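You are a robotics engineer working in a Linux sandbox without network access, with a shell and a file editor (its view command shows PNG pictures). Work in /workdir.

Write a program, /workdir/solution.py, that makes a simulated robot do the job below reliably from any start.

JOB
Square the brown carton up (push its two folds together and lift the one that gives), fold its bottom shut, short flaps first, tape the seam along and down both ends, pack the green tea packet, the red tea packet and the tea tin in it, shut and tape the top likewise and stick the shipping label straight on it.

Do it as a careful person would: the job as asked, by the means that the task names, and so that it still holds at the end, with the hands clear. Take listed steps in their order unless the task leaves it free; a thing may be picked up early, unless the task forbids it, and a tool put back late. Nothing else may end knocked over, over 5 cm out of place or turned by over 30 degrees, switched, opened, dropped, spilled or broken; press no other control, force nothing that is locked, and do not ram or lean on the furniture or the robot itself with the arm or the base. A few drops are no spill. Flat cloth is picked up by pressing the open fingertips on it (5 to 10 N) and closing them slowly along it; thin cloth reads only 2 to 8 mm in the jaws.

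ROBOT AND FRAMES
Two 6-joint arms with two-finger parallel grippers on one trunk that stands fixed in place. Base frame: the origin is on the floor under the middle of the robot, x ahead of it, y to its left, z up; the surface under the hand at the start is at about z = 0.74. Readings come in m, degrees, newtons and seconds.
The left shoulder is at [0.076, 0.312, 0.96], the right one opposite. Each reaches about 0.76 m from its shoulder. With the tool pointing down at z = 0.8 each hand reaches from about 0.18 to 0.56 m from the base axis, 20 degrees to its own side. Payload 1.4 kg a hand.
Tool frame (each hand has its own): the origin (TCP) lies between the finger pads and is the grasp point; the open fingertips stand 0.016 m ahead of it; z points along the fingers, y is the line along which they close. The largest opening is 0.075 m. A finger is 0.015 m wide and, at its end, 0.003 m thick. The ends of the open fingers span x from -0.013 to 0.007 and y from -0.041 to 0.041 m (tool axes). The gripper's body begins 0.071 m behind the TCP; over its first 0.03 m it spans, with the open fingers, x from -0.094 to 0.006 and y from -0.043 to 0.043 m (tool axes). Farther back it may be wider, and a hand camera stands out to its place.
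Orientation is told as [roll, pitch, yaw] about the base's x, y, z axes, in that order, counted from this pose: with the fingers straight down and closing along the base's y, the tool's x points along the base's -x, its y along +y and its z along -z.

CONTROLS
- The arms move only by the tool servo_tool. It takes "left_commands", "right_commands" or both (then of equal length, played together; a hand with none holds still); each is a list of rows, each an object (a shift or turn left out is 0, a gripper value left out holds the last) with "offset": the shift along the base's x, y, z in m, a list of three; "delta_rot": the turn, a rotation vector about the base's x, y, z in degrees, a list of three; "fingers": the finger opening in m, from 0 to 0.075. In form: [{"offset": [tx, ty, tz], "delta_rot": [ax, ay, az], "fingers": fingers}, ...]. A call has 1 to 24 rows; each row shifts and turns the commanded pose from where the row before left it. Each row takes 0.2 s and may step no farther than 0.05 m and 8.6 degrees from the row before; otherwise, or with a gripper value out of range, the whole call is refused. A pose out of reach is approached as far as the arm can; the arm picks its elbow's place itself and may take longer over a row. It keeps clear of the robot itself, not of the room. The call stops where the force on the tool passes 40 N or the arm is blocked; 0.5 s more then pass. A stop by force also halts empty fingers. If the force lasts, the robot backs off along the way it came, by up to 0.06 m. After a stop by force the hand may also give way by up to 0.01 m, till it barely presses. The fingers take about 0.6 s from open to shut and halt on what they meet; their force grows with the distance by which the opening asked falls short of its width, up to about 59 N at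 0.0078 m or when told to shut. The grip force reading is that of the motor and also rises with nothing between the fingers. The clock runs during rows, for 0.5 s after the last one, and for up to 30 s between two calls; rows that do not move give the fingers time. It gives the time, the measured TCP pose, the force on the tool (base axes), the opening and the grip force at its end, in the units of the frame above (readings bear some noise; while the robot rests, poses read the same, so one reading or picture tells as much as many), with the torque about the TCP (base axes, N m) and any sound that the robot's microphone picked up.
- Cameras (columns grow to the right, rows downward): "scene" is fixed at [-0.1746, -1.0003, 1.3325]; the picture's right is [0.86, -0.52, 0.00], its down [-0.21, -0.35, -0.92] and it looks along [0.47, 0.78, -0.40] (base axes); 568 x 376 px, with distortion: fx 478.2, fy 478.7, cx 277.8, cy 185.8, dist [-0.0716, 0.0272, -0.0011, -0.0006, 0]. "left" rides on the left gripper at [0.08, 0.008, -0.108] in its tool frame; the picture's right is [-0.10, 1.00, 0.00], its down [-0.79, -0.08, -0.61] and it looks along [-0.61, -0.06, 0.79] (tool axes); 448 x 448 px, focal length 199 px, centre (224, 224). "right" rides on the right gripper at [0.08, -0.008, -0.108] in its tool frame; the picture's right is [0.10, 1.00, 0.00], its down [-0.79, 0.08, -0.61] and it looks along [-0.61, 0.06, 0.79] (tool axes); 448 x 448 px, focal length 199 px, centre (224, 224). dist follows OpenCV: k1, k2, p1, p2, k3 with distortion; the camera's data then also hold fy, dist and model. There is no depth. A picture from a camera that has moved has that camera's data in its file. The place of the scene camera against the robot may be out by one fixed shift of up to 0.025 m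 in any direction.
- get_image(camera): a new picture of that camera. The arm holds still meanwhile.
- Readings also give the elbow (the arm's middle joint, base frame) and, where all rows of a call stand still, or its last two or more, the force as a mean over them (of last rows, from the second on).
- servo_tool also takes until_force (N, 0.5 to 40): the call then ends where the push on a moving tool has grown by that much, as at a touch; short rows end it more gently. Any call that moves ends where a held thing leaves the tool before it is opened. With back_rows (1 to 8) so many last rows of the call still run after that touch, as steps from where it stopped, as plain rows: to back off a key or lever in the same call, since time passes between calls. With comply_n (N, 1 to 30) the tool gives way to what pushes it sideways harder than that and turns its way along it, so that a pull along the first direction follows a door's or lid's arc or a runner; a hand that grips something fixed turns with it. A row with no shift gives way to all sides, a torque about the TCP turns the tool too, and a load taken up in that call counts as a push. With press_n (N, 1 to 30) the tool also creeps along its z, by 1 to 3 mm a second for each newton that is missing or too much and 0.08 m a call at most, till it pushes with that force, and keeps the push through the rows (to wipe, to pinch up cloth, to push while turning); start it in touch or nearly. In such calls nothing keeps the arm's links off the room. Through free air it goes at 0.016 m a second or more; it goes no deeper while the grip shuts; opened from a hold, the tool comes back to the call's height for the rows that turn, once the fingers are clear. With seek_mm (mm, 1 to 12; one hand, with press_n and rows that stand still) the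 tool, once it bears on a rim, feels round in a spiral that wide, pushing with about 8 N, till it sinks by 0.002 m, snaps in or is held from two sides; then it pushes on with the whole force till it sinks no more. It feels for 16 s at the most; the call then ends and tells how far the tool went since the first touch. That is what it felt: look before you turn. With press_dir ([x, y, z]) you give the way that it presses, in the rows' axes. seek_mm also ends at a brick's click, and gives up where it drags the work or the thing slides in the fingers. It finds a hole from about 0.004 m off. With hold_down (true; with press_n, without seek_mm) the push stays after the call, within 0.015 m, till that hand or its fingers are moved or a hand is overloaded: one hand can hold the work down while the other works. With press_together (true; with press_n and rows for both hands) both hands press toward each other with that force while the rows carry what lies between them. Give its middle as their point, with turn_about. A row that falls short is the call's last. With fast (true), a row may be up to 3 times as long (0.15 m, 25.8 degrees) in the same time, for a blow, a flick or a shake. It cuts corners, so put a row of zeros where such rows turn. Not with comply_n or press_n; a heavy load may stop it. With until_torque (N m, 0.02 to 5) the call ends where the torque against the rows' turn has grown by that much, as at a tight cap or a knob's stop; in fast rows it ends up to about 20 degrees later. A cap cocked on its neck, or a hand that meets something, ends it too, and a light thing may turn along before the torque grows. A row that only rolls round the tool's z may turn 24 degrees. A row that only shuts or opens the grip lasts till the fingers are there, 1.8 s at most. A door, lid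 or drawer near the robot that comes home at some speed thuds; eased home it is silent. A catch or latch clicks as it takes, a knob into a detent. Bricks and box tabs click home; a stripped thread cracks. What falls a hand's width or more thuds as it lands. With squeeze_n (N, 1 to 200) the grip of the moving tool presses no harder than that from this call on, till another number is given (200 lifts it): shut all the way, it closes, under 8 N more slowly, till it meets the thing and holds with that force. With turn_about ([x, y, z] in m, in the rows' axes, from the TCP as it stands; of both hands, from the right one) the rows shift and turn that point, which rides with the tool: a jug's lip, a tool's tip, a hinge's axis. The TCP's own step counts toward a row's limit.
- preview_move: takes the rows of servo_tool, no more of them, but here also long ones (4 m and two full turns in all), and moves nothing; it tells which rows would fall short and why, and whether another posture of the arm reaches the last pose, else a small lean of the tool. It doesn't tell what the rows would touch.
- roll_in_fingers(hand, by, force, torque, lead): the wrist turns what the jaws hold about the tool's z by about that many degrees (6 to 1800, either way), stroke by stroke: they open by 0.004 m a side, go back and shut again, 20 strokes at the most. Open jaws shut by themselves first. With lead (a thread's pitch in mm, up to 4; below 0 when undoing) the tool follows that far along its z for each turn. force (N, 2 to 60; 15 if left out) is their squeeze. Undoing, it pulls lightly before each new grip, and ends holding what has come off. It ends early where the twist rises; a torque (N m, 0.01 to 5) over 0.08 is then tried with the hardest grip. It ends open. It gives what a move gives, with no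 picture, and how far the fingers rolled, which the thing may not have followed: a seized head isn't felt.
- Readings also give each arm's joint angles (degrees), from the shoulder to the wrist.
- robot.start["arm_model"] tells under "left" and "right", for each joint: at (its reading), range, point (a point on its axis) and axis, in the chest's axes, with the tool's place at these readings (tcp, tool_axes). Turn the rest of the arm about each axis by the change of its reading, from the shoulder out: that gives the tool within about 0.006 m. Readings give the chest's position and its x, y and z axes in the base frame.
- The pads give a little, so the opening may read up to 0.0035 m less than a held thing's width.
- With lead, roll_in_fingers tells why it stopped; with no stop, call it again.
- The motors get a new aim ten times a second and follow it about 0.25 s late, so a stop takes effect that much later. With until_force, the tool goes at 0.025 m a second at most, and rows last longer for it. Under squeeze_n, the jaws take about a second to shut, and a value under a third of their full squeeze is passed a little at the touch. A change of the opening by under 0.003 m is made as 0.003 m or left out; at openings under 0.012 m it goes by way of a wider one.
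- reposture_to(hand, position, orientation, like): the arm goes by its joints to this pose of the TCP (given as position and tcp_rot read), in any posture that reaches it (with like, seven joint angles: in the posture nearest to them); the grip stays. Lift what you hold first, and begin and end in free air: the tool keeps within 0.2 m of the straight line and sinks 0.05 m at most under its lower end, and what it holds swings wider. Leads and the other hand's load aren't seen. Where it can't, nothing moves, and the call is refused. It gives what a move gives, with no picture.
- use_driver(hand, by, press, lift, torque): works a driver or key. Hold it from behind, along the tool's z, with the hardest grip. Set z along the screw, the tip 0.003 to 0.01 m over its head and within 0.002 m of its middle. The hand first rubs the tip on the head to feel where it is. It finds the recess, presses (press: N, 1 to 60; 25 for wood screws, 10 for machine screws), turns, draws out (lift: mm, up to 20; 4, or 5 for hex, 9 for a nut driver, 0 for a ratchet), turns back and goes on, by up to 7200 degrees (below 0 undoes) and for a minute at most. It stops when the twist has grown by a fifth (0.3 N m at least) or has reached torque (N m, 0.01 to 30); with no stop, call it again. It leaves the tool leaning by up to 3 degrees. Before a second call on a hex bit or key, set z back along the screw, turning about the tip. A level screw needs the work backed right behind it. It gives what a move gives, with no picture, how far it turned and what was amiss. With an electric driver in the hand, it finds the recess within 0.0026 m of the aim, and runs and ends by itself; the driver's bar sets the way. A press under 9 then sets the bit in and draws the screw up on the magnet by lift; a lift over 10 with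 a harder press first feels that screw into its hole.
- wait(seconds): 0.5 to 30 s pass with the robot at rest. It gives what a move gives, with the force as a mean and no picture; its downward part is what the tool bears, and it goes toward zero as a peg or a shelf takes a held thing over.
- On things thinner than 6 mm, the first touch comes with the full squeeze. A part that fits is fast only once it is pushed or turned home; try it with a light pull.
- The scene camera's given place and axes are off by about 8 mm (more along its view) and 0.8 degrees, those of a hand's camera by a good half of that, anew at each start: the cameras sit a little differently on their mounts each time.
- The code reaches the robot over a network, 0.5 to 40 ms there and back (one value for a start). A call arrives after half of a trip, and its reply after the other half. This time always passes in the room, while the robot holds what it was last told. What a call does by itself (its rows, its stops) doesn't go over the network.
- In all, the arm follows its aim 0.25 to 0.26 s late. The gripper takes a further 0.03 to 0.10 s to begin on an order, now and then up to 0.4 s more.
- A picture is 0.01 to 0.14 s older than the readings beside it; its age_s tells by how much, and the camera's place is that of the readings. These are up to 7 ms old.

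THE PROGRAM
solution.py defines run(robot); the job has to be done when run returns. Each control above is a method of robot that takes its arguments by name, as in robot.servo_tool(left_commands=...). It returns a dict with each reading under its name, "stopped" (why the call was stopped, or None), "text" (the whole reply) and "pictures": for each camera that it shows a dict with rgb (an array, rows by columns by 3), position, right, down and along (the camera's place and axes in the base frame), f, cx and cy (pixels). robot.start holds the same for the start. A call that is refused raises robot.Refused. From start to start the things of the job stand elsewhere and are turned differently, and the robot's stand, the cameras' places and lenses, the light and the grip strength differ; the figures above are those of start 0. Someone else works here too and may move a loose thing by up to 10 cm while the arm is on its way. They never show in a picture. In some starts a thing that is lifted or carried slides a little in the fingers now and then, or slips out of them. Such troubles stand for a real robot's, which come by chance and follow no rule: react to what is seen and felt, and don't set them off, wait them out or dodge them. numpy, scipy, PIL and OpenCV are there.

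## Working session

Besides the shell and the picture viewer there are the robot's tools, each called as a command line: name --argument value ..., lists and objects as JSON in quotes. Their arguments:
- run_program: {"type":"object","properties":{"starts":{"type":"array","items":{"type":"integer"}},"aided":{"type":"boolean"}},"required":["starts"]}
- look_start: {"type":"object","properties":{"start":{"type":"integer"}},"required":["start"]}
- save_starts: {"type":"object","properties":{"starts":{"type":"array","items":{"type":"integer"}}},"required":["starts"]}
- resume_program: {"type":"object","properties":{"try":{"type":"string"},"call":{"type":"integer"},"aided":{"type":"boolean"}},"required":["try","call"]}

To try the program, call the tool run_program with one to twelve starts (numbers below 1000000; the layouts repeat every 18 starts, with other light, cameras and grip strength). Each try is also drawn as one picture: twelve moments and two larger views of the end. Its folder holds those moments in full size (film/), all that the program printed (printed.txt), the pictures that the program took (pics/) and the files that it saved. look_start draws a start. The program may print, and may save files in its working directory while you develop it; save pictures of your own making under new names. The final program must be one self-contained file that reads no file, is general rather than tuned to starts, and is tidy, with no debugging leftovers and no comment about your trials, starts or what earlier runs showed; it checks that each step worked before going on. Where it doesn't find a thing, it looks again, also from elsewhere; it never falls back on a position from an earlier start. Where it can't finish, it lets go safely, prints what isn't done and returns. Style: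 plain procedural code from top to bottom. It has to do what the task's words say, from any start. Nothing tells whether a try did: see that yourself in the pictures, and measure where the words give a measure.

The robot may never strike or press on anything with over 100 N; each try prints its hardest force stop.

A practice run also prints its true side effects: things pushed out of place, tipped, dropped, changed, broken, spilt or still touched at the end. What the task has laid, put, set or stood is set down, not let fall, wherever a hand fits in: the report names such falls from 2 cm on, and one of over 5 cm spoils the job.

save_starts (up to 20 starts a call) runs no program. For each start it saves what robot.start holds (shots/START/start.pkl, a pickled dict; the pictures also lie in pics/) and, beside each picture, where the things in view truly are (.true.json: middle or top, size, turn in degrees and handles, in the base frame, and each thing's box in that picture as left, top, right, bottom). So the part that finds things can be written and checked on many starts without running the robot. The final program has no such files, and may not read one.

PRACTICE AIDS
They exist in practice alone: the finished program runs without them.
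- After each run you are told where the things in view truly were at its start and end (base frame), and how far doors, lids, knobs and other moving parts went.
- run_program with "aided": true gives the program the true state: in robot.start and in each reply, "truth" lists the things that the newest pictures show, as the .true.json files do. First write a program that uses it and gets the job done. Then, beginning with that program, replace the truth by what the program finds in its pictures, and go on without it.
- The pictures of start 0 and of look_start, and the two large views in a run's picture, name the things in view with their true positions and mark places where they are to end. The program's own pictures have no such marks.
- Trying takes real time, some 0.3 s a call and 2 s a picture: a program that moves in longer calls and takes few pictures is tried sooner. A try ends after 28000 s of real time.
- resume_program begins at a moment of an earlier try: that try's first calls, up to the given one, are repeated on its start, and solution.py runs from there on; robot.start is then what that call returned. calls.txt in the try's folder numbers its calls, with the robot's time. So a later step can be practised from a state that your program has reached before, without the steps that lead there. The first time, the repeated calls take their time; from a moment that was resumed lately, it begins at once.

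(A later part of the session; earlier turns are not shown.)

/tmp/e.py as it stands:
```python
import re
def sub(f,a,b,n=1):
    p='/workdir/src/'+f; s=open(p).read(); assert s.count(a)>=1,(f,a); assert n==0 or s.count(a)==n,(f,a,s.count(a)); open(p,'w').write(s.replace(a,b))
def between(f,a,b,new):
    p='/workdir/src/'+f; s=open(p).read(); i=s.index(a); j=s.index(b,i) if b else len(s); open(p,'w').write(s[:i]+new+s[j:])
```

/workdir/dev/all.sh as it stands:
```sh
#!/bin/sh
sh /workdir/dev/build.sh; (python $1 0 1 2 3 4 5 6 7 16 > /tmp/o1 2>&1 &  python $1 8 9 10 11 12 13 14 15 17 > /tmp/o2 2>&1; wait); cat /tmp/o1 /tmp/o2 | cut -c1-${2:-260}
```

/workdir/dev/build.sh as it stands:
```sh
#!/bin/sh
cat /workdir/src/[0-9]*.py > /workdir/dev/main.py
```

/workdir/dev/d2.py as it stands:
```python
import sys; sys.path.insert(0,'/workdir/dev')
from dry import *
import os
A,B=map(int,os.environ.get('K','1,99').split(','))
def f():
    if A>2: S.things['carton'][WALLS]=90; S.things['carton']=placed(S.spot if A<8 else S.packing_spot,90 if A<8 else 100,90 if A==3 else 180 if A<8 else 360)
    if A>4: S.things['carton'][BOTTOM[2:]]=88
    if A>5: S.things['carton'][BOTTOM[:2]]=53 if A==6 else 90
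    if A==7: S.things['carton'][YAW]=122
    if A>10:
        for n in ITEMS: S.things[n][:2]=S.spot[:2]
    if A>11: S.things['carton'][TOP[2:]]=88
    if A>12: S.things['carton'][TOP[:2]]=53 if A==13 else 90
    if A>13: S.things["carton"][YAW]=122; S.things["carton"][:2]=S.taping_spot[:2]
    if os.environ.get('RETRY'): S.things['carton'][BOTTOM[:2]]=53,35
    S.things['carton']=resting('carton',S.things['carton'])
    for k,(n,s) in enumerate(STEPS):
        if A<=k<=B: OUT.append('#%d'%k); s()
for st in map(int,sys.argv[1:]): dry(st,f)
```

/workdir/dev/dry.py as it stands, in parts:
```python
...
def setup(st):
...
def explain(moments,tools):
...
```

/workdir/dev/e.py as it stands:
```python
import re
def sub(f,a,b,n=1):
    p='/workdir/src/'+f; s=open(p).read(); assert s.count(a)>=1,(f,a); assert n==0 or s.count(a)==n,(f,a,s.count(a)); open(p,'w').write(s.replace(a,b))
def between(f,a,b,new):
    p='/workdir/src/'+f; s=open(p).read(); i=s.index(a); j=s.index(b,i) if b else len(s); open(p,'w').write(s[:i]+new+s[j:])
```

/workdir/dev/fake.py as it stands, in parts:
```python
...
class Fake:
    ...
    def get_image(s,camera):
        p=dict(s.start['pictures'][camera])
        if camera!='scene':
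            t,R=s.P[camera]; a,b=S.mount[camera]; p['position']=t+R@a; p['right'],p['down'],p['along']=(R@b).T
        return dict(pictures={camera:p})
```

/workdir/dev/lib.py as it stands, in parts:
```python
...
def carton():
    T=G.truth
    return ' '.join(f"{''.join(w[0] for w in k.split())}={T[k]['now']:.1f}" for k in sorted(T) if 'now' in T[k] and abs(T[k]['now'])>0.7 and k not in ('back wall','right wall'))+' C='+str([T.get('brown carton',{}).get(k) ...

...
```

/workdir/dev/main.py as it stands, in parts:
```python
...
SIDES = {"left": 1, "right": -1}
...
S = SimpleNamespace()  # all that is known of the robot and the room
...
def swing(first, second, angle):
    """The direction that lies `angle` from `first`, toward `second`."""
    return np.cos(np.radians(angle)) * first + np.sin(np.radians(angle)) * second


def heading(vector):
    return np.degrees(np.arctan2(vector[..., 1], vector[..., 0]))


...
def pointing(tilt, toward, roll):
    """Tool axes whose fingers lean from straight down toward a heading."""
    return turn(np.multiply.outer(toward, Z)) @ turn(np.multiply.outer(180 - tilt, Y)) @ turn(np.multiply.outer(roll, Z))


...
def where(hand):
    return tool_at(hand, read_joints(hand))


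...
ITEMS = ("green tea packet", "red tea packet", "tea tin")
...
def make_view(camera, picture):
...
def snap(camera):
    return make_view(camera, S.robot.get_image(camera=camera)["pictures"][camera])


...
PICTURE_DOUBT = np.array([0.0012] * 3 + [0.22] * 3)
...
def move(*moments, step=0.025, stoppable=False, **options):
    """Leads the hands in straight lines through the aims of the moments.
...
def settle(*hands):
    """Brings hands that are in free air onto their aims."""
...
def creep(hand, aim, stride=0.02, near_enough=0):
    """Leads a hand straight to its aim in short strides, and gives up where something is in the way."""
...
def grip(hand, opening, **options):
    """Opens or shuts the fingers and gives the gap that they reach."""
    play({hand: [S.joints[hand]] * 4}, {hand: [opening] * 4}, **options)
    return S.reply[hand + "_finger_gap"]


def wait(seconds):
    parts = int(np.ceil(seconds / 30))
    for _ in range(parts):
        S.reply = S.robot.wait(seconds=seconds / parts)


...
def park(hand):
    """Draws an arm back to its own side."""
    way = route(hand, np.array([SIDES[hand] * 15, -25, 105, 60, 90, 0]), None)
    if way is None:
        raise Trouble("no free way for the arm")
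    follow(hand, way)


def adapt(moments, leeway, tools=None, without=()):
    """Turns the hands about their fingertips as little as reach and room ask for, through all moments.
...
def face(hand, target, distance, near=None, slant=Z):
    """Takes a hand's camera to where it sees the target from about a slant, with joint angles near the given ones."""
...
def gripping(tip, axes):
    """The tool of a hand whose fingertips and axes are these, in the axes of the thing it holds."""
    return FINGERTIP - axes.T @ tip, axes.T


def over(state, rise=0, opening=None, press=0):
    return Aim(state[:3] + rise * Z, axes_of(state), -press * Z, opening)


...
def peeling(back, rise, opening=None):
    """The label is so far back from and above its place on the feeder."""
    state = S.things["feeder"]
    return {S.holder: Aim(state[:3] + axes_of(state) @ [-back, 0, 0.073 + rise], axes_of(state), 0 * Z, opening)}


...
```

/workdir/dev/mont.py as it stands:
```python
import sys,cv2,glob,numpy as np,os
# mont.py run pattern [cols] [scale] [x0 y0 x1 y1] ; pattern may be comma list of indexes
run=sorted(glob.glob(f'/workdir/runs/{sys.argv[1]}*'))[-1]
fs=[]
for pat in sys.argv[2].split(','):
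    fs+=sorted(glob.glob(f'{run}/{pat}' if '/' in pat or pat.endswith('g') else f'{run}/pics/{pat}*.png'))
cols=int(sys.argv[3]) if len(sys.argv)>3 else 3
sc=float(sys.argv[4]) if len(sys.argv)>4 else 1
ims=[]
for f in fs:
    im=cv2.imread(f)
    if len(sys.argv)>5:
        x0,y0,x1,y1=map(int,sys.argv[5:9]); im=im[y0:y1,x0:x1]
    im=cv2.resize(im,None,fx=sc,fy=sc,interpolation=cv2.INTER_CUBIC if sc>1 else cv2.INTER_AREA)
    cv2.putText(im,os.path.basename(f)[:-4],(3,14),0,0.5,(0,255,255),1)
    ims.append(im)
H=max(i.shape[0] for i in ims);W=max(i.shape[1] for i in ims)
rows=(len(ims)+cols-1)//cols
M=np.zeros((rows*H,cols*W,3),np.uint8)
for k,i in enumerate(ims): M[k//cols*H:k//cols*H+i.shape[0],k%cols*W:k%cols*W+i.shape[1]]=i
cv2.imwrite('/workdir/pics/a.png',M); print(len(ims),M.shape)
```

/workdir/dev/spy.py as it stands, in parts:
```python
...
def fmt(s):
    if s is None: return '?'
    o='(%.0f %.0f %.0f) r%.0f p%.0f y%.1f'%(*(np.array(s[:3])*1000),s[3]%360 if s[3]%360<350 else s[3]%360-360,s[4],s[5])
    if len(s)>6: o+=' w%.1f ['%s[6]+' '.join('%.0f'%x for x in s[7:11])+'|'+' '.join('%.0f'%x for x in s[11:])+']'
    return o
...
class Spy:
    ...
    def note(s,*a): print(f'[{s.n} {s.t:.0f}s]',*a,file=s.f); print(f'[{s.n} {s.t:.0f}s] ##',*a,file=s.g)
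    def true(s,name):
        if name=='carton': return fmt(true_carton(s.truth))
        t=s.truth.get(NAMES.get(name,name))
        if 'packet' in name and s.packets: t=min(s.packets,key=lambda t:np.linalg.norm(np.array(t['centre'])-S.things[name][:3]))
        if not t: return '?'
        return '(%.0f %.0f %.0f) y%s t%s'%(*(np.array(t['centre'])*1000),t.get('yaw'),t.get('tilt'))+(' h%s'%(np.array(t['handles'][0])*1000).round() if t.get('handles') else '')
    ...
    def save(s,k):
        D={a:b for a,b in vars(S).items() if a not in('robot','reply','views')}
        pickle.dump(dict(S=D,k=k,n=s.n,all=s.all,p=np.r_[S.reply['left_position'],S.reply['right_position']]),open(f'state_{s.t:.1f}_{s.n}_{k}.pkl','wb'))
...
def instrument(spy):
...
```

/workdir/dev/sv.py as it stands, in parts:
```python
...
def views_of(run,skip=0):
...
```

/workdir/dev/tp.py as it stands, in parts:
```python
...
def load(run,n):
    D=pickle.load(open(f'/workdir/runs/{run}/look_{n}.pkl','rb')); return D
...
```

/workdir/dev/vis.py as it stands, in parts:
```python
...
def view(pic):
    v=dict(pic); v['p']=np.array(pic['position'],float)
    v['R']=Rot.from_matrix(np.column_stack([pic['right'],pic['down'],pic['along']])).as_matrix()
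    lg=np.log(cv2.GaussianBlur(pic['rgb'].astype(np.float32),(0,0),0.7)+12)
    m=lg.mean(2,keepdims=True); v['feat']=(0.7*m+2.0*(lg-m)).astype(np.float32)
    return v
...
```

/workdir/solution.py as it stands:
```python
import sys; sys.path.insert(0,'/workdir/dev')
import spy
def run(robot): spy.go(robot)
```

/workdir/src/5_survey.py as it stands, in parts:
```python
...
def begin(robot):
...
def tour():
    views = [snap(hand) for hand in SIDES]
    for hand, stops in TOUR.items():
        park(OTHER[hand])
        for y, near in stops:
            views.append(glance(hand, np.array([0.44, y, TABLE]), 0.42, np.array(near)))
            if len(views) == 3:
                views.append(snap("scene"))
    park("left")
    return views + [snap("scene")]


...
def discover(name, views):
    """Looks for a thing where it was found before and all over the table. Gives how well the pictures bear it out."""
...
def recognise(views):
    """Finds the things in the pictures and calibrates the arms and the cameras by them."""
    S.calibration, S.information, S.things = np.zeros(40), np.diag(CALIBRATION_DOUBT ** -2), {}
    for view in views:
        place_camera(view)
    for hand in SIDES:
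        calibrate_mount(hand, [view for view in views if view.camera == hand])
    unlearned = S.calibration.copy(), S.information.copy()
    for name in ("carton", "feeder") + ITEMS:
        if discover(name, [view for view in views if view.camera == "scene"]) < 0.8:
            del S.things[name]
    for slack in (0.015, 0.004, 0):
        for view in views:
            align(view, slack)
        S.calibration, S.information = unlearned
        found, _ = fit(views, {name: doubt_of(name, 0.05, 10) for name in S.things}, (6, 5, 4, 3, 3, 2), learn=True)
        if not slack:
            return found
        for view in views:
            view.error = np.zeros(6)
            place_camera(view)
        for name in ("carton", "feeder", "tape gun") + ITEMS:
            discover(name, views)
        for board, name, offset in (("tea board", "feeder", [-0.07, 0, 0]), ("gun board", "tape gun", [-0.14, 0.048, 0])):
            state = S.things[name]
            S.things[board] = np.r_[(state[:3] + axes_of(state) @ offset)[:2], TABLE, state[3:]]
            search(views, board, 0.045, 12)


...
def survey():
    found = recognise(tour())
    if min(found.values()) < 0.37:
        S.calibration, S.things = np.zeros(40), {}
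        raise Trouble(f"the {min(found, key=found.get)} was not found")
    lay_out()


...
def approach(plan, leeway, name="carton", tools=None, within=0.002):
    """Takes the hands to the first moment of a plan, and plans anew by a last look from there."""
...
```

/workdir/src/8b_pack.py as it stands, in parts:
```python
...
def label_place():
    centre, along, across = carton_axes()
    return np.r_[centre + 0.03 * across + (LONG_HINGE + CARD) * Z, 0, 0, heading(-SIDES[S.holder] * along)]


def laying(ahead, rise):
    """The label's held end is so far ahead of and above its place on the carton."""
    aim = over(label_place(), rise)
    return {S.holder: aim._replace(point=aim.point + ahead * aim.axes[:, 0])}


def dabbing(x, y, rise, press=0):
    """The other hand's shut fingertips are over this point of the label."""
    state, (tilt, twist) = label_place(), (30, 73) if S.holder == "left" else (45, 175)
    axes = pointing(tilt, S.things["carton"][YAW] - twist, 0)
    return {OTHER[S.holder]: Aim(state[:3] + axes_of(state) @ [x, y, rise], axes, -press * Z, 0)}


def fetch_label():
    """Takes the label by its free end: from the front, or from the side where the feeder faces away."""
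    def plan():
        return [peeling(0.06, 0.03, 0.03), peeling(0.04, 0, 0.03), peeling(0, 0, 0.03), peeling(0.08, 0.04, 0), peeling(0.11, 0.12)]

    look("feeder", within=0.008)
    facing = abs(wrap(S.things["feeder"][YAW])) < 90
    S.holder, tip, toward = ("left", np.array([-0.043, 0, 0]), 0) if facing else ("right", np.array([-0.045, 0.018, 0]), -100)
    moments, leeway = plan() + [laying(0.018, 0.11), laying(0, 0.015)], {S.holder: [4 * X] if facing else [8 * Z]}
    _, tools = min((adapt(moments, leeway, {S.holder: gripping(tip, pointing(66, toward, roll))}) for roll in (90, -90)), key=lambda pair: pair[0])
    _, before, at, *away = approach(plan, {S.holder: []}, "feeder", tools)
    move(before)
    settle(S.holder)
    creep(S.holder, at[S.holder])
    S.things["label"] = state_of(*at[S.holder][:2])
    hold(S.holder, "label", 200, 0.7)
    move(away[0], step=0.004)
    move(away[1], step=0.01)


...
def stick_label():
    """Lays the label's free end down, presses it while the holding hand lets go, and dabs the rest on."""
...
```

View /workdir/pics/a.png

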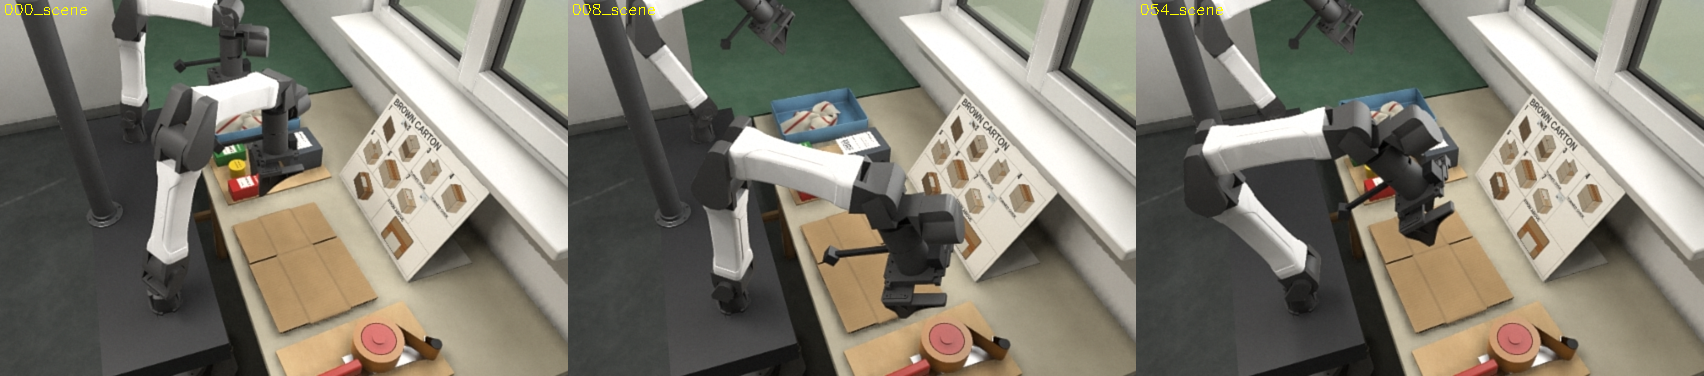

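```bash
cd /workdir; cat dev/sv.py; ls runs/072_start70/pics | grep png | tr '\n' ' '
```

```text
"""offline survey: sv.py run..."""
import pickle,sys,cv2,glob,json,os,time,numpy as np
sys.path.insert(0,'/workdir/dev')
import main as M
from main import *
import spy,ov
def truths(T,packets=None):
    o={}
    c=spy.true_carton(T)
    if c is not None: o['carton']=c[:2]
    if 'tea tin' in T: o['tea tin']=np.array(T['tea tin']['centre'][:2])
    if 'shipping label' in T: o['feeder']=np.array(T['shipping label']['centre'][:2])
    if 'red tape gun' in T and T['red tape gun'].get('handles'): o['tape gun']=np.array(T['red tape gun']['handles'][0][:2])
    return o
def errs(T):
    o=[]
    for n,p in truths(T).items():
        e=S.things[n][:2]-p
        if n=='tape gun': e=(S.things[n][:3]+axes_of(S.things[n])@[-0.228,0.036,0])[:2]-p
        o.append('%s%s'%(n[:5],(e*1000).round().astype(int)))
    return ' '.join(o).replace('  ',' ')
def views_of(run,skip=0):
    f=[f for f in glob.glob(f'/workdir/runs/{run}/state_*_1.pkl')][0]; D=pickle.load(open(f,'rb')); vars(S).clear(); vars(S).update(D['S'])
    done=dict(S.things),S.calibration.copy()
    pics=sorted(glob.glob(f'/workdir/runs/{run}/pics/*.png'),key=lambda f:int(os.path.basename(f).split('_')[0]))
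    pics=[p for p in pics if int(os.path.basename(p).split('_')[0])>0]
    pics=pics[15*skip:]
    J={h:np.array([SIDES[h]*15,-25,105,60,90,0.]) for h in SIDES}; V=[]; S.calibration=np.zeros(40); ns=0
    for k,p in enumerate(pics):
        cam=os.path.basename(p)[:-4].split('_')[1]; d=json.load(open(p[:-3]+'json')); d['rgb']=cv2.imread(p)[:,:,::-1].copy()
        jj=dict(J)
        if cam!='scene':
            ax=Rotation.from_matrix(np.array([d[k] for k in("right","down","along")]).T).as_matrix(); pl,fr=S.mount[cam]
            last=jj[cam]=solve(cam,np.array(d['position'])-ax@fr.T@pl,ax@fr.T,NOMINAL)[0]
        elif ns==0: jj['right']=last
        S.reply={}
        for h in SIDES:
            _,t,a=arm(h,jj[h],NOMINAL); S.reply|={h+'_position':t,h+'_tcp_rot':Rotation.from_matrix(a*[-1,1,-1]).as_euler('xyz',degrees=True),h+'_finger_gap':0.075}
        V.append(make_view(cam,d)); ns+=cam=='scene'
        if ns==2: break
    return V,D,done
if __name__=='__main__':
    for run in sys.argv[1:]:
        V,D,done=views_of(run); S.things,S.calibration=done; print(run,len(V),'was',errs(D['all']),flush=True)
        if os.environ.get('R'):
            t=time.time(); f=recognise(V); print('    now',errs(D['all']),' '.join('%.2f'%x for x in f.values()),'%.0fs'%(time.time()-t),'stray',' '.join('%.0f'%np.sqrt(np.mean((v.error/PICTURE_DOUBT)**2)) for v in V),flush=True)
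            if os.environ['R']=='2': ov.sheet([ov.draw(v) for v in V],4,(400,260))
000_left.png 000_right.png 000_scene.png 001_left.png 002_right.png 007_right.png 008_scene.png 011_right.png 016_right.png 021_right.png 025_right.png 029_right.png 034_left.png 038_left.png 043_left.png 047_left.png 051_left.png 054_scene.png 
```

```bash
cd /workdir; python - <<'E'
import sys; sys.path.insert(0,'/workdir/dev')
from e import *
f='5_survey.py'
sub(f,'''    views = [snap(hand) for hand in SIDES]
''','''    views = [snap(camera) for camera in ("scene", *SIDES)]
''')
sub(f,'if len(views) == 3:','if len(views) == 4:')
sub(f,'''    for name in ("carton", "feeder") + ITEMS:
        if discover(name, [view for view in views if view.camera == "scene"]) < 0.8:
            del S.things[name]
''','''    scores = {name: discover(name, [view for view in views if view.camera == "scene"]) for name in ("carton", "feeder") + ITEMS}
    S.things = {name: S.things[name] for name in scores if scores[name] >= min(0.8, np.median(list(scores.values())))}
''')
E
sh dev/build.sh; cat > /tmp/t.py <<'E'
import sys; sys.path.insert(0,'/workdir/dev')
from sv import *
run='072_start70'
st=pickle.load(open(f'/workdir/shots/70/start.pkl','rb')); begin(SimpleNamespace(start=st)); v0=make_view('scene',st['pictures']['scene'])
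dst=f'/workdir/runs/{run}/state_9999.0_0_1.pkl'; pickle.dump(dict(S={a:b for a,b in vars(S).items() if a not in('robot','reply')}),open(dst,'wb'))
V,D,done=views_of(run,0); os.remove(dst)
if sys.argv[1]=='1': V=[v0]+V
d0=M.discover
def d1(name,views):
    r=d0(name,views); print('  ',name[:6],len(views),'%.2f'%r,(S.things[name][:2]*1000).round(),end=''); return r
M.discover=d1
f=recognise(V); print(); print({k:float(round(v,2)) for k,v in f.items()}); print(spy.fmt(S.things['carton']),'stray',' '.join('%.0f'%np.sqrt(np.mean((v.error/PICTURE_DOUBT)**2)) for v in V))
E
python /tmp/t.py 0 > /tmp/o1 & python /tmp/t.py 1 > /tmp/o2; wait; cat /tmp/o1 /tmp/o2; python - <<'E'
import json
for t in json.load(open('/workdir/shots/70/pics/000_scene.true.json'))['things'] if isinstance(json.load(open('/workdir/shots/70/pics/000_scene.true.json')),dict) else json.load(open('/workdir/shots/70/pics/000_scene.true.json')):
    if 'flap' not in t['name'] and 'wall' not in t['name']: print(t['name'],t.get('centre'),[k for k in t if k not in('name','centre','size','yaw','tilt','box')])
E
```

```text
   carton 2 0.73 [ 375. -214.]   feeder 2 0.40 [ 700. -283.]   green  2 -0.14 [ 699. -134.]   red te 2 0.40 [ 467. -486.]   tea ti 2 0.08 [309. 165.]   carton 15 0.61 [ 388. -203.]   feeder 15 0.36 [488. 170.]   tape g 15 0.41 [ 568. -539.]   green  15 0.31 [315. 241.]   red te 15 0.54 [326.  80.]   tea ti 15 0.42 [322. 161.]   carton 15 0.61 [ 388. -203.]   feeder 15 0.41 [491. 171.]   tape g 15 0.48 [ 570. -541.]   green  15 0.34 [316. 242.]   red te 15 0.54 [327.  81.]   tea ti 15 0.40 [322. 162.]
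{'carton': 0.47, 'feeder': 0.66, 'red tea packet': 0.6, 'tape gun': 0.63, 'green tea packet': 0.68, 'tea tin': 0.59, 'tea board': 0.73, 'gun board': 0.84}
(388 -202 746) r90 p0 y93.8 w2.0 [0 0 0 0|0 0 0 0] stray 1 1 0 0 0 0 0 1 1 0 1 0 0 1 0
brown carton [0.395, -0.126, 0.742] ['foot_top_z']
tea packet [0.328, 0.244, 0.768] ['foot_top_z']
brown carton inside None ['top']
tea packet [0.337, 0.083, 0.768] ['foot_top_z']
tea tin [0.332, 0.164, 0.768] ['foot_top_z']
shipping label [0.502, 0.174, 0.823] ['foot_top_z']
parts board [0.432, 0.169, 0.744] ['foot_top_z']Traceback (most recent call last):
  File "/tmp/t.py", line 6, in <module>
    V,D,done=views_of(run,0); os.remove(dst)
                              ~~~~~~~~~^^^^^
FileNotFoundError: [Errno 2] No such file or directory: '/workdir/runs/072_start70/state_9999.0_0_1.pkl'
```

```bash
cd /workdir; python - <<'E'
import sys; sys.path.insert(0,'/workdir/dev')
from e import *
sub('5_survey.py','min(0.8, np.median(list(scores.values())))','min(0.8, max(scores.values()) - 0.15)')
E
sh dev/build.sh; python /tmp/t.py 0 > /tmp/o1 & sleep 8; python /tmp/t.py 1 > /tmp/o2; wait; cat /tmp/o1 /tmp/o2 | cut -c1-420
cat > dev/x_label.py <<'E'
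import sys; sys.path.insert(0,'/workdir/dev')
import spy
from spy import *
def run(robot):
    s=Spy(robot); begin(s); instrument(s); S.attempt=0; survey(); s.save(1)
    S.holder='right'
    def pics(tag):
        wait(0.5); s.note(tag,'gap',S.reply['right_finger_gap'],'e',((where('right')[0]-S.aim['right'].point)*1000).round(),s.true('label'))
        for c in ('scene','left','right'): s.get_image(camera=c)
    for tilt,x in ((66,-0.049),(85,-0.048)):
        tools={'right':gripping(np.array([x,0.02,0]),pointing(tilt,-100,ROLLS))}
        plan=lambda:[peeling(0.06,0.03,0.03),peeling(0.04,0,0.03),peeling(0,0,0.03)]
        _,before,at=approach(plan,{'right':[]},'feeder',tools)
        face('left',S.things['feeder'][:3]+[0.04,-0.02,0.073],0.17,slant=np.array([0.3,1,1]))
        move(before); settle('right'); creep('right',at['right']); settle('right'); pics('open %d'%tilt)
        grip('right',0.012); pics('12')
        grip('right',0,squeeze_n=200); grip('right',0); pics('shut')
        if S.reply['right_finger_gap']<0.004:
            move(peeling(0.08,0.04,0),step=0.004); pics('peeled'); move(peeling(0.11,0.12),step=0.01); pics('up'); return
        grip('right',0.03); move(before); move(peeling(0.06,0.03,0.03)); park('left')
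ROLLS=90
E
cat > /tmp/t2.py <<'E'
import sys; sys.path.insert(0,'/workdir/dev')
from dry import *
setup(9); S.holder='right'; print(S.things['feeder'])
for tilt in (66,78,85,90):
  for tw in (-100,-90):
    for roll in (90,-90):
        m=[peeling(0.06,0.03,0.03),peeling(0.04,0,0.03),peeling(0,0,0.03),peeling(0.08,0.04,0),peeling(0.11,0.12)]; t={'right':gripping(np.array([-0.048,0.02,0]),pointing(tilt,tw,roll))}
        r=M.adapt(m,{'right':[]},t); print(tilt,tw,roll,round(r[0]),explain(m,t)[:150])
E
python /tmp/t2.py
```

```text
   carton 2 0.73 [ 375. -214.]   feeder 2 0.40 [ 700. -283.]   green  2 -0.14 [ 699. -134.]   red te 2 0.40 [ 467. -486.]   tea ti 2 0.08 [309. 165.]   carton 15 0.61 [ 387. -202.]   feeder 15 0.38 [488. 171.]   tape g 15 0.41 [ 569. -539.]   green  15 0.32 [315. 242.]   red te 15 0.55 [325.  81.]   tea ti 15 0.43 [320. 162.]   carton 15 0.61 [ 388. -202.]   feeder 15 0.42 [490. 171.]   tape g 15 0.48 [ 570. -542.]  
{'carton': 0.47, 'feeder': 0.67, 'tape gun': 0.63, 'green tea packet': 0.68, 'red tea packet': 0.6, 'tea tin': 0.59, 'tea board': 0.74, 'gun board': 0.84}
(389 -202 746) r90 p0 y93.7 w2.0 [0 0 0 0|0 0 0 0] stray 1 1 0 0 0 0 0 1 1 0 1 0 1 1 0
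   carton 3 0.82 [ 376. -213.]   feeder 3 0.39 [ 702. -283.]   green  3 0.28 [304. 215.]   red te 3 0.41 [ 467. -486.]   tea ti 3 0.27 [310. 160.]   carton 16 0.63 [ 388. -203.]   feeder 16 0.38 [489. 172.]   tape g 16 0.41 [ 569. -538.]   green  16 0.34 [315. 242.]   red te 16 0.55 [326.  81.]   tea ti 16 0.41 [320. 162.]   carton 16 0.63 [ 389. -202.]   feeder 16 0.42 [490. 172.]   tape g 16 0.47 [ 568. -541.]   gr
{'carton': 0.47, 'feeder': 0.66, 'tape gun': 0.62, 'green tea packet': 0.67, 'red tea packet': 0.59, 'tea tin': 0.59, 'tea board': 0.73, 'gun board': 0.84}
(388 -202 746) r90 p0 y93.7 w2.0 [0 0 0 0|0 0 0 0] stray 0 1 1 0 0 0 0 0 1 1 0 1 0 1 1 0
[  0.46    0.059   0.748   0.      0.    171.772]
66 -100 90 0 
66 -100 -90 64 0r:sp2(j5) 1r:sp3(j5) 2r:sp5(j5) 3r:sp1(j5) 4r:sp-1(j5)
66 -90 90 227 4r:sp-22(j2)
66 -90 -90 419 0r:sp-10(j5) 1r:sp-9(j5) 2r:sp-6(j5) 3r:sp-12(j5) 4r:sp-14(j5)
78 -100 90 0 
78 -100 -90 9 
78 -90 90 0 
78 -90 -90 19 0r:sp5(j5) 3r:sp4(j5) 4r:sp2(j5)
85 -100 90 1 
85 -100 -90 9 
85 -90 90 8 1r:green 0(b8)
85 -90 -90 0 
90 -100 90 5 1r:green 1(b8)
90 -100 -90 43 1r:sp4(j3) 2r:sp-3(j3)
90 -90 90 33 1r:green -6(b8) 2r:green -2(b10)
90 -90 -90 12 2r:sp1(j3)
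```

```bash
cd /workdir; printf "import sys; sys.path.insert(0,'/workdir/dev')\nfrom x_label import run\n" > solution.py
```

```text
(no output)
```

run_program --starts '[63]' --aided true

```text
start 63: the program ran to its end; ended at 141 s after 84 calls; force stops 0; side effects: order label is still touched; picture: runs/074_start63/film.png
truly, at the start (base frame, m): tea packet middle [0.606, -0.044, 0.768], turned 82.0 degrees; brown carton inside top [0.449, -0.223, 0.818], turned -85.0 degrees; tea packet middle [0.628, 0.116, 0.768], turned 82.0 degrees; tea tin middle [0.617, 0.036, 0.768], turned 82.0 degrees; shipping label middle [0.449, 0.06, 0.823], turned 82.0 degrees; brown carton left bottom flap middle [0.406, -0.197, 0.748], turned to 0.0 degrees (shut 90.0, open 0.0); brown carton front bottom flap middle [0.405, -0.227, 0.742], turned to 0.0 degrees (shut 90.0, open 0.0); brown carton left wall middle [0.491, -0.19, 0.748], turned to 2.0 degrees (shut 90.0, open 0.0); brown carton back bottom flap middle [0.418, -0.377, 0.751], turned to 0.0 degrees (shut 90.0, open 0.0); label feeder middle [0.423, 0.063, 0.785], turned 82.0 degrees; brown carton left top flap middle [0.576, -0.182, 0.748], turned to 0.0 degrees (shut 90.0, open 0.0); brown carton front top flap middle [0.582, -0.212, 0.742], turned to 0.0 degrees (shut 90.0, open 0.0); brown carton right bottom flap middle [0.425, -0.406, 0.744], turned to -0.0 degrees (shut 90.0, open 0.0); brown carton back wall middle [0.507, -0.369, 0.751], turned to 178.0 degrees (shut 90.0, open 0.0); tea towel middle [0.529, 0.296, 0.768], its own corners [[0.537, 0.395, 0.749], [0.637, 0.352, 0.745], [0.593, 0.296, 0.775], [0.413, 0.304, 0.745]], 17% lying open; brown carton right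 wall middle [0.509, -0.399, 0.744], turned to 2.0 degrees (shut 90.0, open 0.0)
truly, at the end (base frame, m): brown carton middle [0.494, -0.22, 0.742], turned -85.0 degrees; tea packet middle [0.606, -0.044, 0.768], turned 82.0 degrees; brown carton inside top [0.449, -0.223, 0.818], turned -85.0 degrees; tea packet middle [0.628, 0.117, 0.768], turned 82.0 degrees; tea tin middle [0.617, 0.036, 0.768], turned 82.0 degrees; shipping label middle [0.556, 0.041, 0.924], turned 82.0 degrees; label feeder middle [0.423, 0.063, 0.785], turned 82.0 degrees; parts board middle [0.518, 0.05, 0.744], turned 82.0 degrees; brown carton left top flap middle [0.576, -0.182, 0.748], turned to 0.0 degrees (shut 90.0, open 0.0); brown carton left wall middle [0.491, -0.19, 0.748], turned to 2.0 degrees (shut 90.0, open 0.0); tea towel middle [0.529, 0.296, 0.768], its own corners [[0.537, 0.395, 0.749], [0.637, 0.352, 0.745], [0.593, 0.296, 0.775], [0.413, 0.304, 0.745]], 17% lying open; brown carton front top flap middle [0.582, -0.212, 0.742], turned to 0.0 degrees (shut 90.0, open 0.0); brown carton left bottom flap middle [0.406, -0.197, 0.748], turned to 0.0 degrees (shut 90.0, open 0.0); washing tub middle [0.546, 0.315, 0.77], turned -90.0 degrees; brown carton front bottom flap middle [0.405, -0.227, 0.742], turned to 0.0 degrees (shut 90.0, open 0.0); leaflet middle [0.813, -0.231, 0.873], turned -92.0 degrees
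truly, parts that move: brown carton left bottom flap turns from 90 (shut) to 0 (open) degrees: 0 at the start, 0 to 0 on the way, 0 at the end; brown carton front bottom flap turns from 90 (shut) to 0 (open) degrees: 0 at the start, 0 to 0 on the way, 0 at the end; brown carton left wall turns from 90 (shut) to 0 (open) degrees: 2 at the start, 2 to 2 on the way, 2 at the end; brown carton back bottom flap turns from 90 (shut) to 0 (open) degrees: 0 at the start, 0 to 0 on the way, 0 at the end; brown carton left top flap turns from 90 (shut) to 0 (open) degrees: 0 at the start, 0 to 0 on the way, 0 at the end; brown carton front top flap turns from 90 (shut) to 0 (open) degrees: 0 at the start, 0 to 0 on the way, 0 at the end; brown carton right bottom flap turns from 90 (shut) to 0 (open) degrees: -0 at the start, -0 to -0 on the way, -0 at the end; brown carton back wall turns from 90 (shut) to 0 (open) degrees: 178 at the start, 178 to 178 on the way, 178 at the end
```

```bash
cd /workdir; cut -c1-150 runs/074_start63/notes.txt | tail -14; ls runs/074_start63/pics | grep png | tail -15 | tr '\n' ' '; L=$(ls runs/074_start63/pics | grep png | tail -15 | sed 's/_.*//' | tr '\n' ' '); set -- $L; python dev/mont.py 074_start63 "$2,$5,$8,$7,${10},${13}" 3 1.0
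```

```text
[49 110s]   look feeder 0.6 slr 0.58 (459 59 748) r0 p0 y172.6 TRUE (449 60 823) y82.0 t0 cpu1
[60 124s] open 66 gap 0.0302 e [0. 0. 1.] (449 60 823) y82.0 t0
[65 127s] 12 gap 0.0122 e [-0.  0.  1.] (449 60 823) y82.0 t0
[71 131s] shut gap 0.0002 e [-1.  0.  7.] (449 61 828) y81.0 t0
[76 137s] peeled gap 0.0002 e [-1.  0.  3.] (526 46 847) y82.0 t31
[81 141s] up gap 0.0002 e [-2.  0.  3.] (556 41 924) y82.0 t34
075_scene.png 076_left.png 077_right.png 080_scene.png 081_left.png 082_right.png 086_scene.png 087_left.png 088_right.png 091_scene.png 092_left.png 093_right.png 096_scene.png 097_left.png 098_right.png 6 (896, 1704, 3)
```

View /workdir/pics/a.png

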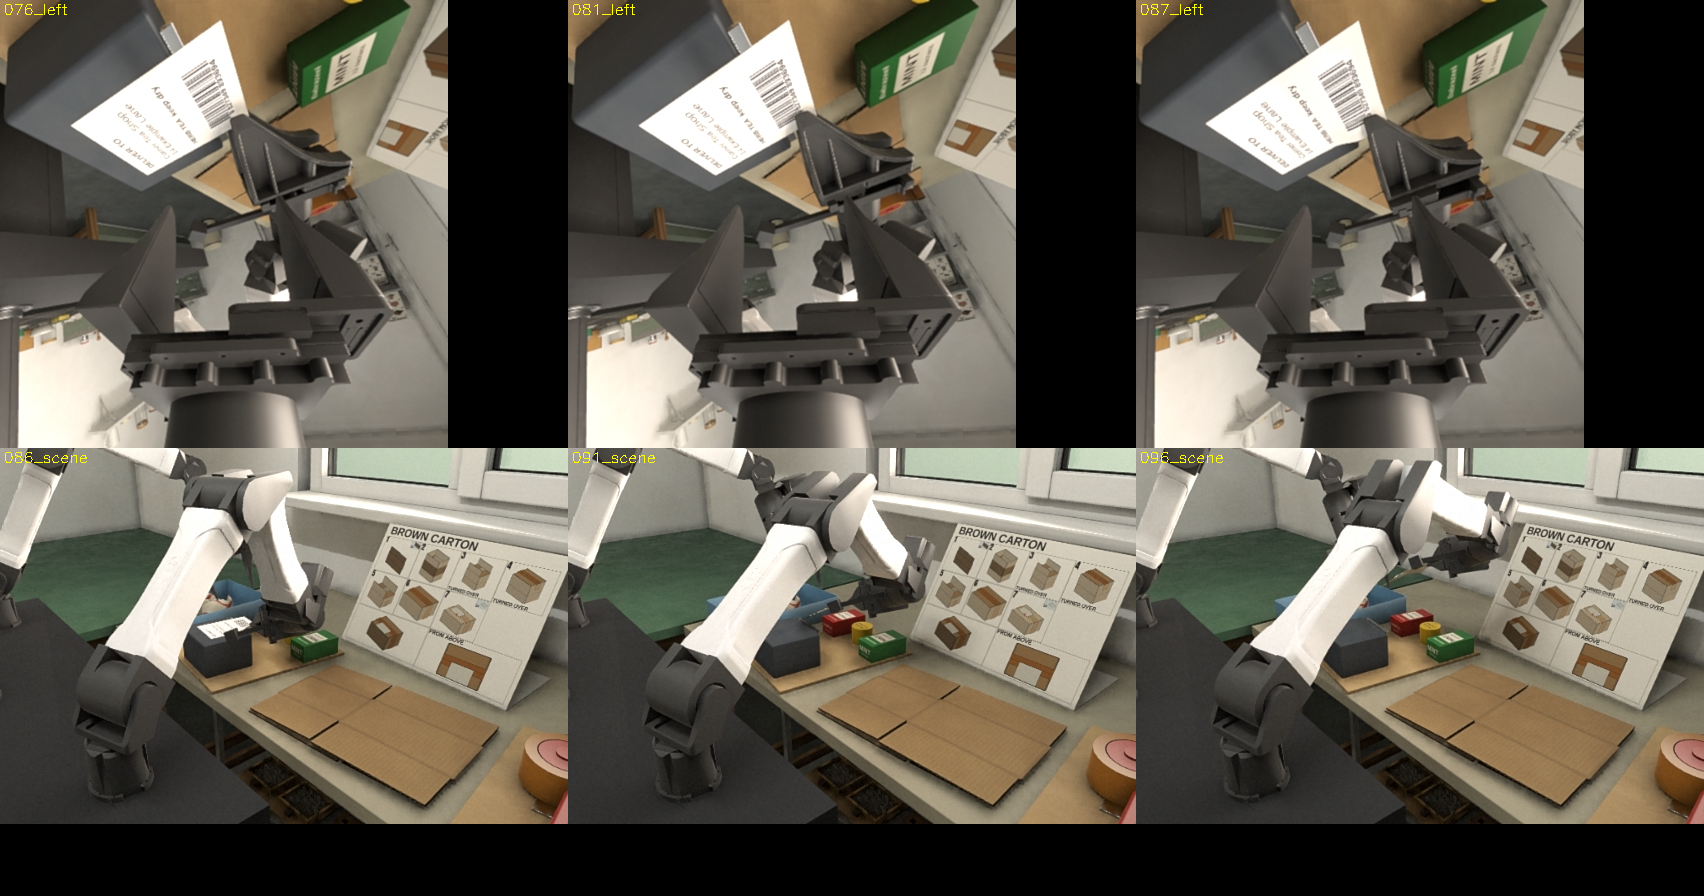

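```bash
cd /workdir; python - <<'E'
import sys; sys.path.insert(0,'/workdir/dev')
from e import *
f='8b_pack.py'
sub(f,'np.array([-0.045, 0.018, 0])','np.array([-0.05, 0.019, 0])')
sub(f,'[4 * X] if facing else [8 * Z]','[4 * X] if facing else [3 * Z]')
between(f,'def laying(ahead','def dabbing','''def laying(ahead, rise):
    """The label's held end is so far ahead of and above its place on the carton. Held from the side, it hangs askew."""
    aim = over(label_place(), rise)
    return {S.holder: aim._replace(point=aim.point + aim.axes @ [ahead, -0.25 * rise * (S.holder == "right"), 0])}


''')
E
sh dev/build.sh; cat > dev/x_label.py <<'E'
import sys; sys.path.insert(0,'/workdir/dev')
import spy
from spy import *
def run(robot):
    s=Spy(robot); begin(s); instrument(s); S.attempt=0; survey(); s.save(1)
    M.label_place=lambda: np.r_[0.46,-0.29,0.752,0,0,heading(-SIDES[S.holder]*swing(X,Y,122))]
    g=M.let_go
    def lg(*a):
        s.get_image(camera='scene'); s.note('before release',s.true('label')); g(*a)
    M.let_go=lg
    try: stick_label()
    except Trouble as e: s.note(e)
    park('left'); park('right'); s.get_image(camera='scene'); s.note('end',s.true('label'),fmt(M.label_place()))
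E
K=15,16 sh dev/all.sh dev/d2.py 300 | sh dev/f.sh | grep "#"
```

```text
(no output)
```

run_program --starts '[63,45]' --aided true

```text
start 63: the program ran to its end; ended at 193 s after 102 calls; force stops 0; side effects: none; picture: runs/075_start63/film.png
truly, at the start (base frame, m): tea packet middle [0.606, -0.044, 0.768], turned 82.0 degrees; brown carton inside top [0.449, -0.223, 0.818], turned -85.0 degrees; tea packet middle [0.628, 0.116, 0.768], turned 82.0 degrees; tea tin middle [0.617, 0.036, 0.768], turned 82.0 degrees; shipping label middle [0.449, 0.06, 0.823], turned 82.0 degrees; brown carton left bottom flap middle [0.406, -0.197, 0.748], turned to 0.0 degrees (shut 90.0, open 0.0); brown carton front bottom flap middle [0.405, -0.227, 0.742], turned to 0.0 degrees (shut 90.0, open 0.0); brown carton left wall middle [0.491, -0.19, 0.748], turned to 2.0 degrees (shut 90.0, open 0.0); brown carton back bottom flap middle [0.418, -0.377, 0.751], turned to 0.0 degrees (shut 90.0, open 0.0); label feeder middle [0.423, 0.063, 0.785], turned 82.0 degrees; brown carton left top flap middle [0.576, -0.182, 0.748], turned to 0.0 degrees (shut 90.0, open 0.0); brown carton front top flap middle [0.582, -0.212, 0.742], turned to 0.0 degrees (shut 90.0, open 0.0); brown carton right bottom flap middle [0.425, -0.406, 0.744], turned to -0.0 degrees (shut 90.0, open 0.0); brown carton back wall middle [0.507, -0.369, 0.751], turned to 178.0 degrees (shut 90.0, open 0.0); tea towel middle [0.529, 0.296, 0.768], its own corners [[0.537, 0.395, 0.749], [0.637, 0.352, 0.745], [0.593, 0.296, 0.775], [0.413, 0.304, 0.745]], 17% lying open; brown carton right wall middle [0.509, -0.399, 0.744], turned to 2.0 degrees (shut 90.0, open 0.0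)
truly, at the end (base frame, m): tea packet middle [0.606, -0.044, 0.768], turned 82.0 degrees; brown carton inside top [0.433, -0.178, 0.818], turned -89.0 degrees; tea packet middle [0.628, 0.117, 0.768], turned 82.0 degrees; tea tin middle [0.617, 0.036, 0.768], turned 82.0 degrees; shipping label middle [0.434, -0.242, 0.753], turned 26.0 degrees; brown carton back bottom flap middle [0.392, -0.328, 0.751], turned to 0.4 degrees (shut 90.0, open 0.0); brown carton right bottom flap middle [0.396, -0.359, 0.744], turned to 0.0 degrees (shut 90.0, open 0.0); brown carton back wall middle [0.481, -0.327, 0.751], turned to 178.0 degrees (shut 90.0, open 0.0); brown carton right wall middle [0.481, -0.357, 0.744], turned to 2.0 degrees (shut 90.0, open 0.0); tea towel middle [0.529, 0.296, 0.768], its own corners [[0.537, 0.395, 0.749], [0.637, 0.352, 0.745], [0.593, 0.296, 0.775], [0.413, 0.304, 0.745]], 17% lying open; brown carton front bottom flap middle [0.389, -0.179, 0.742], turned to 0.1 degrees (shut 90.0, open 0.0); brown carton left bottom flap middle [0.392, -0.148, 0.748], turned to 0.3 degrees (shut 90.0, open 0.0); washing tub middle [0.546, 0.315, 0.77], turned -90.0 degrees; brown carton back top flap middle [0.569, -0.325, 0.751], turned to 0.0 degrees (shut 90.0, open 0.0); brown carton right top flap middle [0.566, -0.355, 0.744], turned to 0.0 degrees (shut 90.0, open 0.0); brown carton left wall middle [0.477, -0.147, 0.748], turned to 2.0 degrees (shut 90.0, open 0.0)
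truly, parts that move: brown carton left bottom flap turns from 90 (shut) to 0 (open) degrees: 0 at the start, 0 to 0.4 on the way, 0.3 at the end; brown carton front bottom flap turns from 90 (shut) to 0 (open) degrees: 0 at the start, 0 to 0.1 on the way, 0.1 at the end; brown carton left wall turns from 90 (shut) to 0 (open) degrees: 2 at the start, 2 to 2 on the way, 2 at the end; brown carton back bottom flap turns from 90 (shut) to 0 (open) degrees: 0 at the start, 0 to 0.5 on the way, 0.4 at the end; brown carton left top flap turns from 90 (shut) to 0 (open) degrees: 0 at the start, 0 to 0 on the way, 0 at the end; brown carton front top flap turns from 90 (shut) to 0 (open) degrees: 0 at the start, 0 to 0.1 on the way, 0.1 at the end; brown carton right bottom flap turns from 90 (shut) to 0 (open) degrees: -0 at the start, -0.1 to -0 on the way, 0 at the end; brown carton back wall turns from 90 (shut) to 0 (open) degrees: 178 at the start, 178 to 178 on the way, 178 at the end

start 45: the program ran to its end; ended at 190 s after 102 calls; force stops 0; side effects: none; picture: runs/075_start45/film.png
truly, at the start (base frame, m): tea packet middle [0.606, -0.044, 0.768], turned 82.0 degrees; brown carton inside top [0.449, -0.223, 0.818], turned -85.0 degrees; tea packet middle [0.628, 0.116, 0.768], turned 82.0 degrees; tea tin middle [0.617, 0.036, 0.768], turned 82.0 degrees; shipping label middle [0.449, 0.06, 0.823], turned 82.0 degrees; brown carton left bottom flap middle [0.406, -0.197, 0.748], turned to 0.0 degrees (shut 90.0, open 0.0); brown carton front bottom flap middle [0.405, -0.227, 0.742], turned to 0.0 degrees (shut 90.0, open 0.0); brown carton left wall middle [0.491, -0.19, 0.748], turned to 2.0 degrees (shut 90.0, open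 0.0); brown carton back bottom flap middle [0.418, -0.377, 0.751], turned to 0.0 degrees (shut 90.0, open 0.0); brown carton right bottom flap middle [0.425, -0.406, 0.744], turned to -0.0 degrees (shut 90.0, open 0.0); brown carton back wall middle [0.507, -0.369, 0.751], turned to 178.0 degrees (shut 90.0, open 0.0); brown carton left top flap middle [0.576, -0.182, 0.748], turned to 0.0 degrees (shut 90.0, open 0.0); brown carton front top flap middle [0.582, -0.212, 0.742], turned to 0.0 degrees (shut 90.0, open 0.0); brown carton right wall middle [0.509, -0.399, 0.744], turned to 2.0 degrees (shut 90.0, open 0.0); label feeder middle [0.423, 0.063, 0.785], turned 82.0 degrees; brown carton back top flap middle [0.595, -0.361, 0.751], turned to 0.0 degrees (shut 90.0, open 0.0)
truly, at the end (base frame, m): tea packet middle [0.606, -0.044, 0.768], turned 82.0 degrees; brown carton inside top [0.432, -0.176, 0.818], turned -89.0 degrees; tea packet middle [0.628, 0.117, 0.768], turned 82.0 degrees; tea tin middle [0.617, 0.036, 0.768], turned 82.0 degrees; shipping label middle [0.429, -0.237, 0.752], turned 30.0 degrees; brown carton back bottom flap middle [0.389, -0.326, 0.751], turned to 0.4 degrees (shut 90.0, open 0.0); brown carton right bottom flap middle [0.393, -0.356, 0.744], turned to 0.0 degrees (shut 90.0, open 0.0); brown carton back wall middle [0.478, -0.325, 0.751], turned to 178.0 degrees (shut 90.0, open 0.0); brown carton right wall middle [0.478, -0.356, 0.744], turned to 2.0 degrees (shut 90.0, open 0.0); tea towel middle [0.529, 0.296, 0.768], its own corners [[0.537, 0.395, 0.749], [0.637, 0.352, 0.745], [0.593, 0.296, 0.775], [0.413, 0.304, 0.745]], 17% lying open; brown carton front bottom flap middle [0.388, -0.176, 0.742], turned to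 0.1 degrees (shut 90.0, open 0.0); brown carton left bottom flap middle [0.391, -0.146, 0.748], turned to 0.3 degrees (shut 90.0, open 0.0); washing tub middle [0.546, 0.315, 0.77], turned -90.0 degrees; brown carton back top flap middle [0.567, -0.325, 0.751], turned to 0.0 degrees (shut 90.0, open 0.0); brown carton right top flap middle [0.563, -0.355, 0.744], turned to -0.0 degrees (shut 90.0, open 0.0); brown carton left wall middle [0.476, -0.145, 0.748], turned to 2.0 degrees (shut 90.0, open 0.0)
truly, parts that move: brown carton left bottom flap turns from 90 (shut) to 0 (open) degrees: 0 at the start, 0 to 0.4 on the way, 0.3 at the end; brown carton front bottom flap turns from 90 (shut) to 0 (open) degrees: 0 at the start, 0 to 0.1 on the way, 0.1 at the end; brown carton left wall turns from 90 (shut) to 0 (open) degrees: 2 at the start, 2 to 2 on the way, 2 at the end; brown carton back bottom flap turns from 90 (shut) to 0 (open) degrees: 0 at the start, 0 to 0.5 on the way, 0.4 at the end; brown carton right bottom flap turns from 90 (shut) to 0 (open) degrees: -0 at the start, -0.1 to -0 on the way, 0 at the end; brown carton back wall turns from 90 (shut) to 0 (open) degrees: 178 at the start, 178 to 178 on the way, 178 at the end; brown carton left top flap turns from 90 (shut) to 0 (open) degrees: 0 at the start, 0 to 0 on the way, 0 at the end; brown carton front top flap turns from 90 (shut) to 0 (open) degrees: 0 at the start, 0 to 0.1 on the way, 0 at the end
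```

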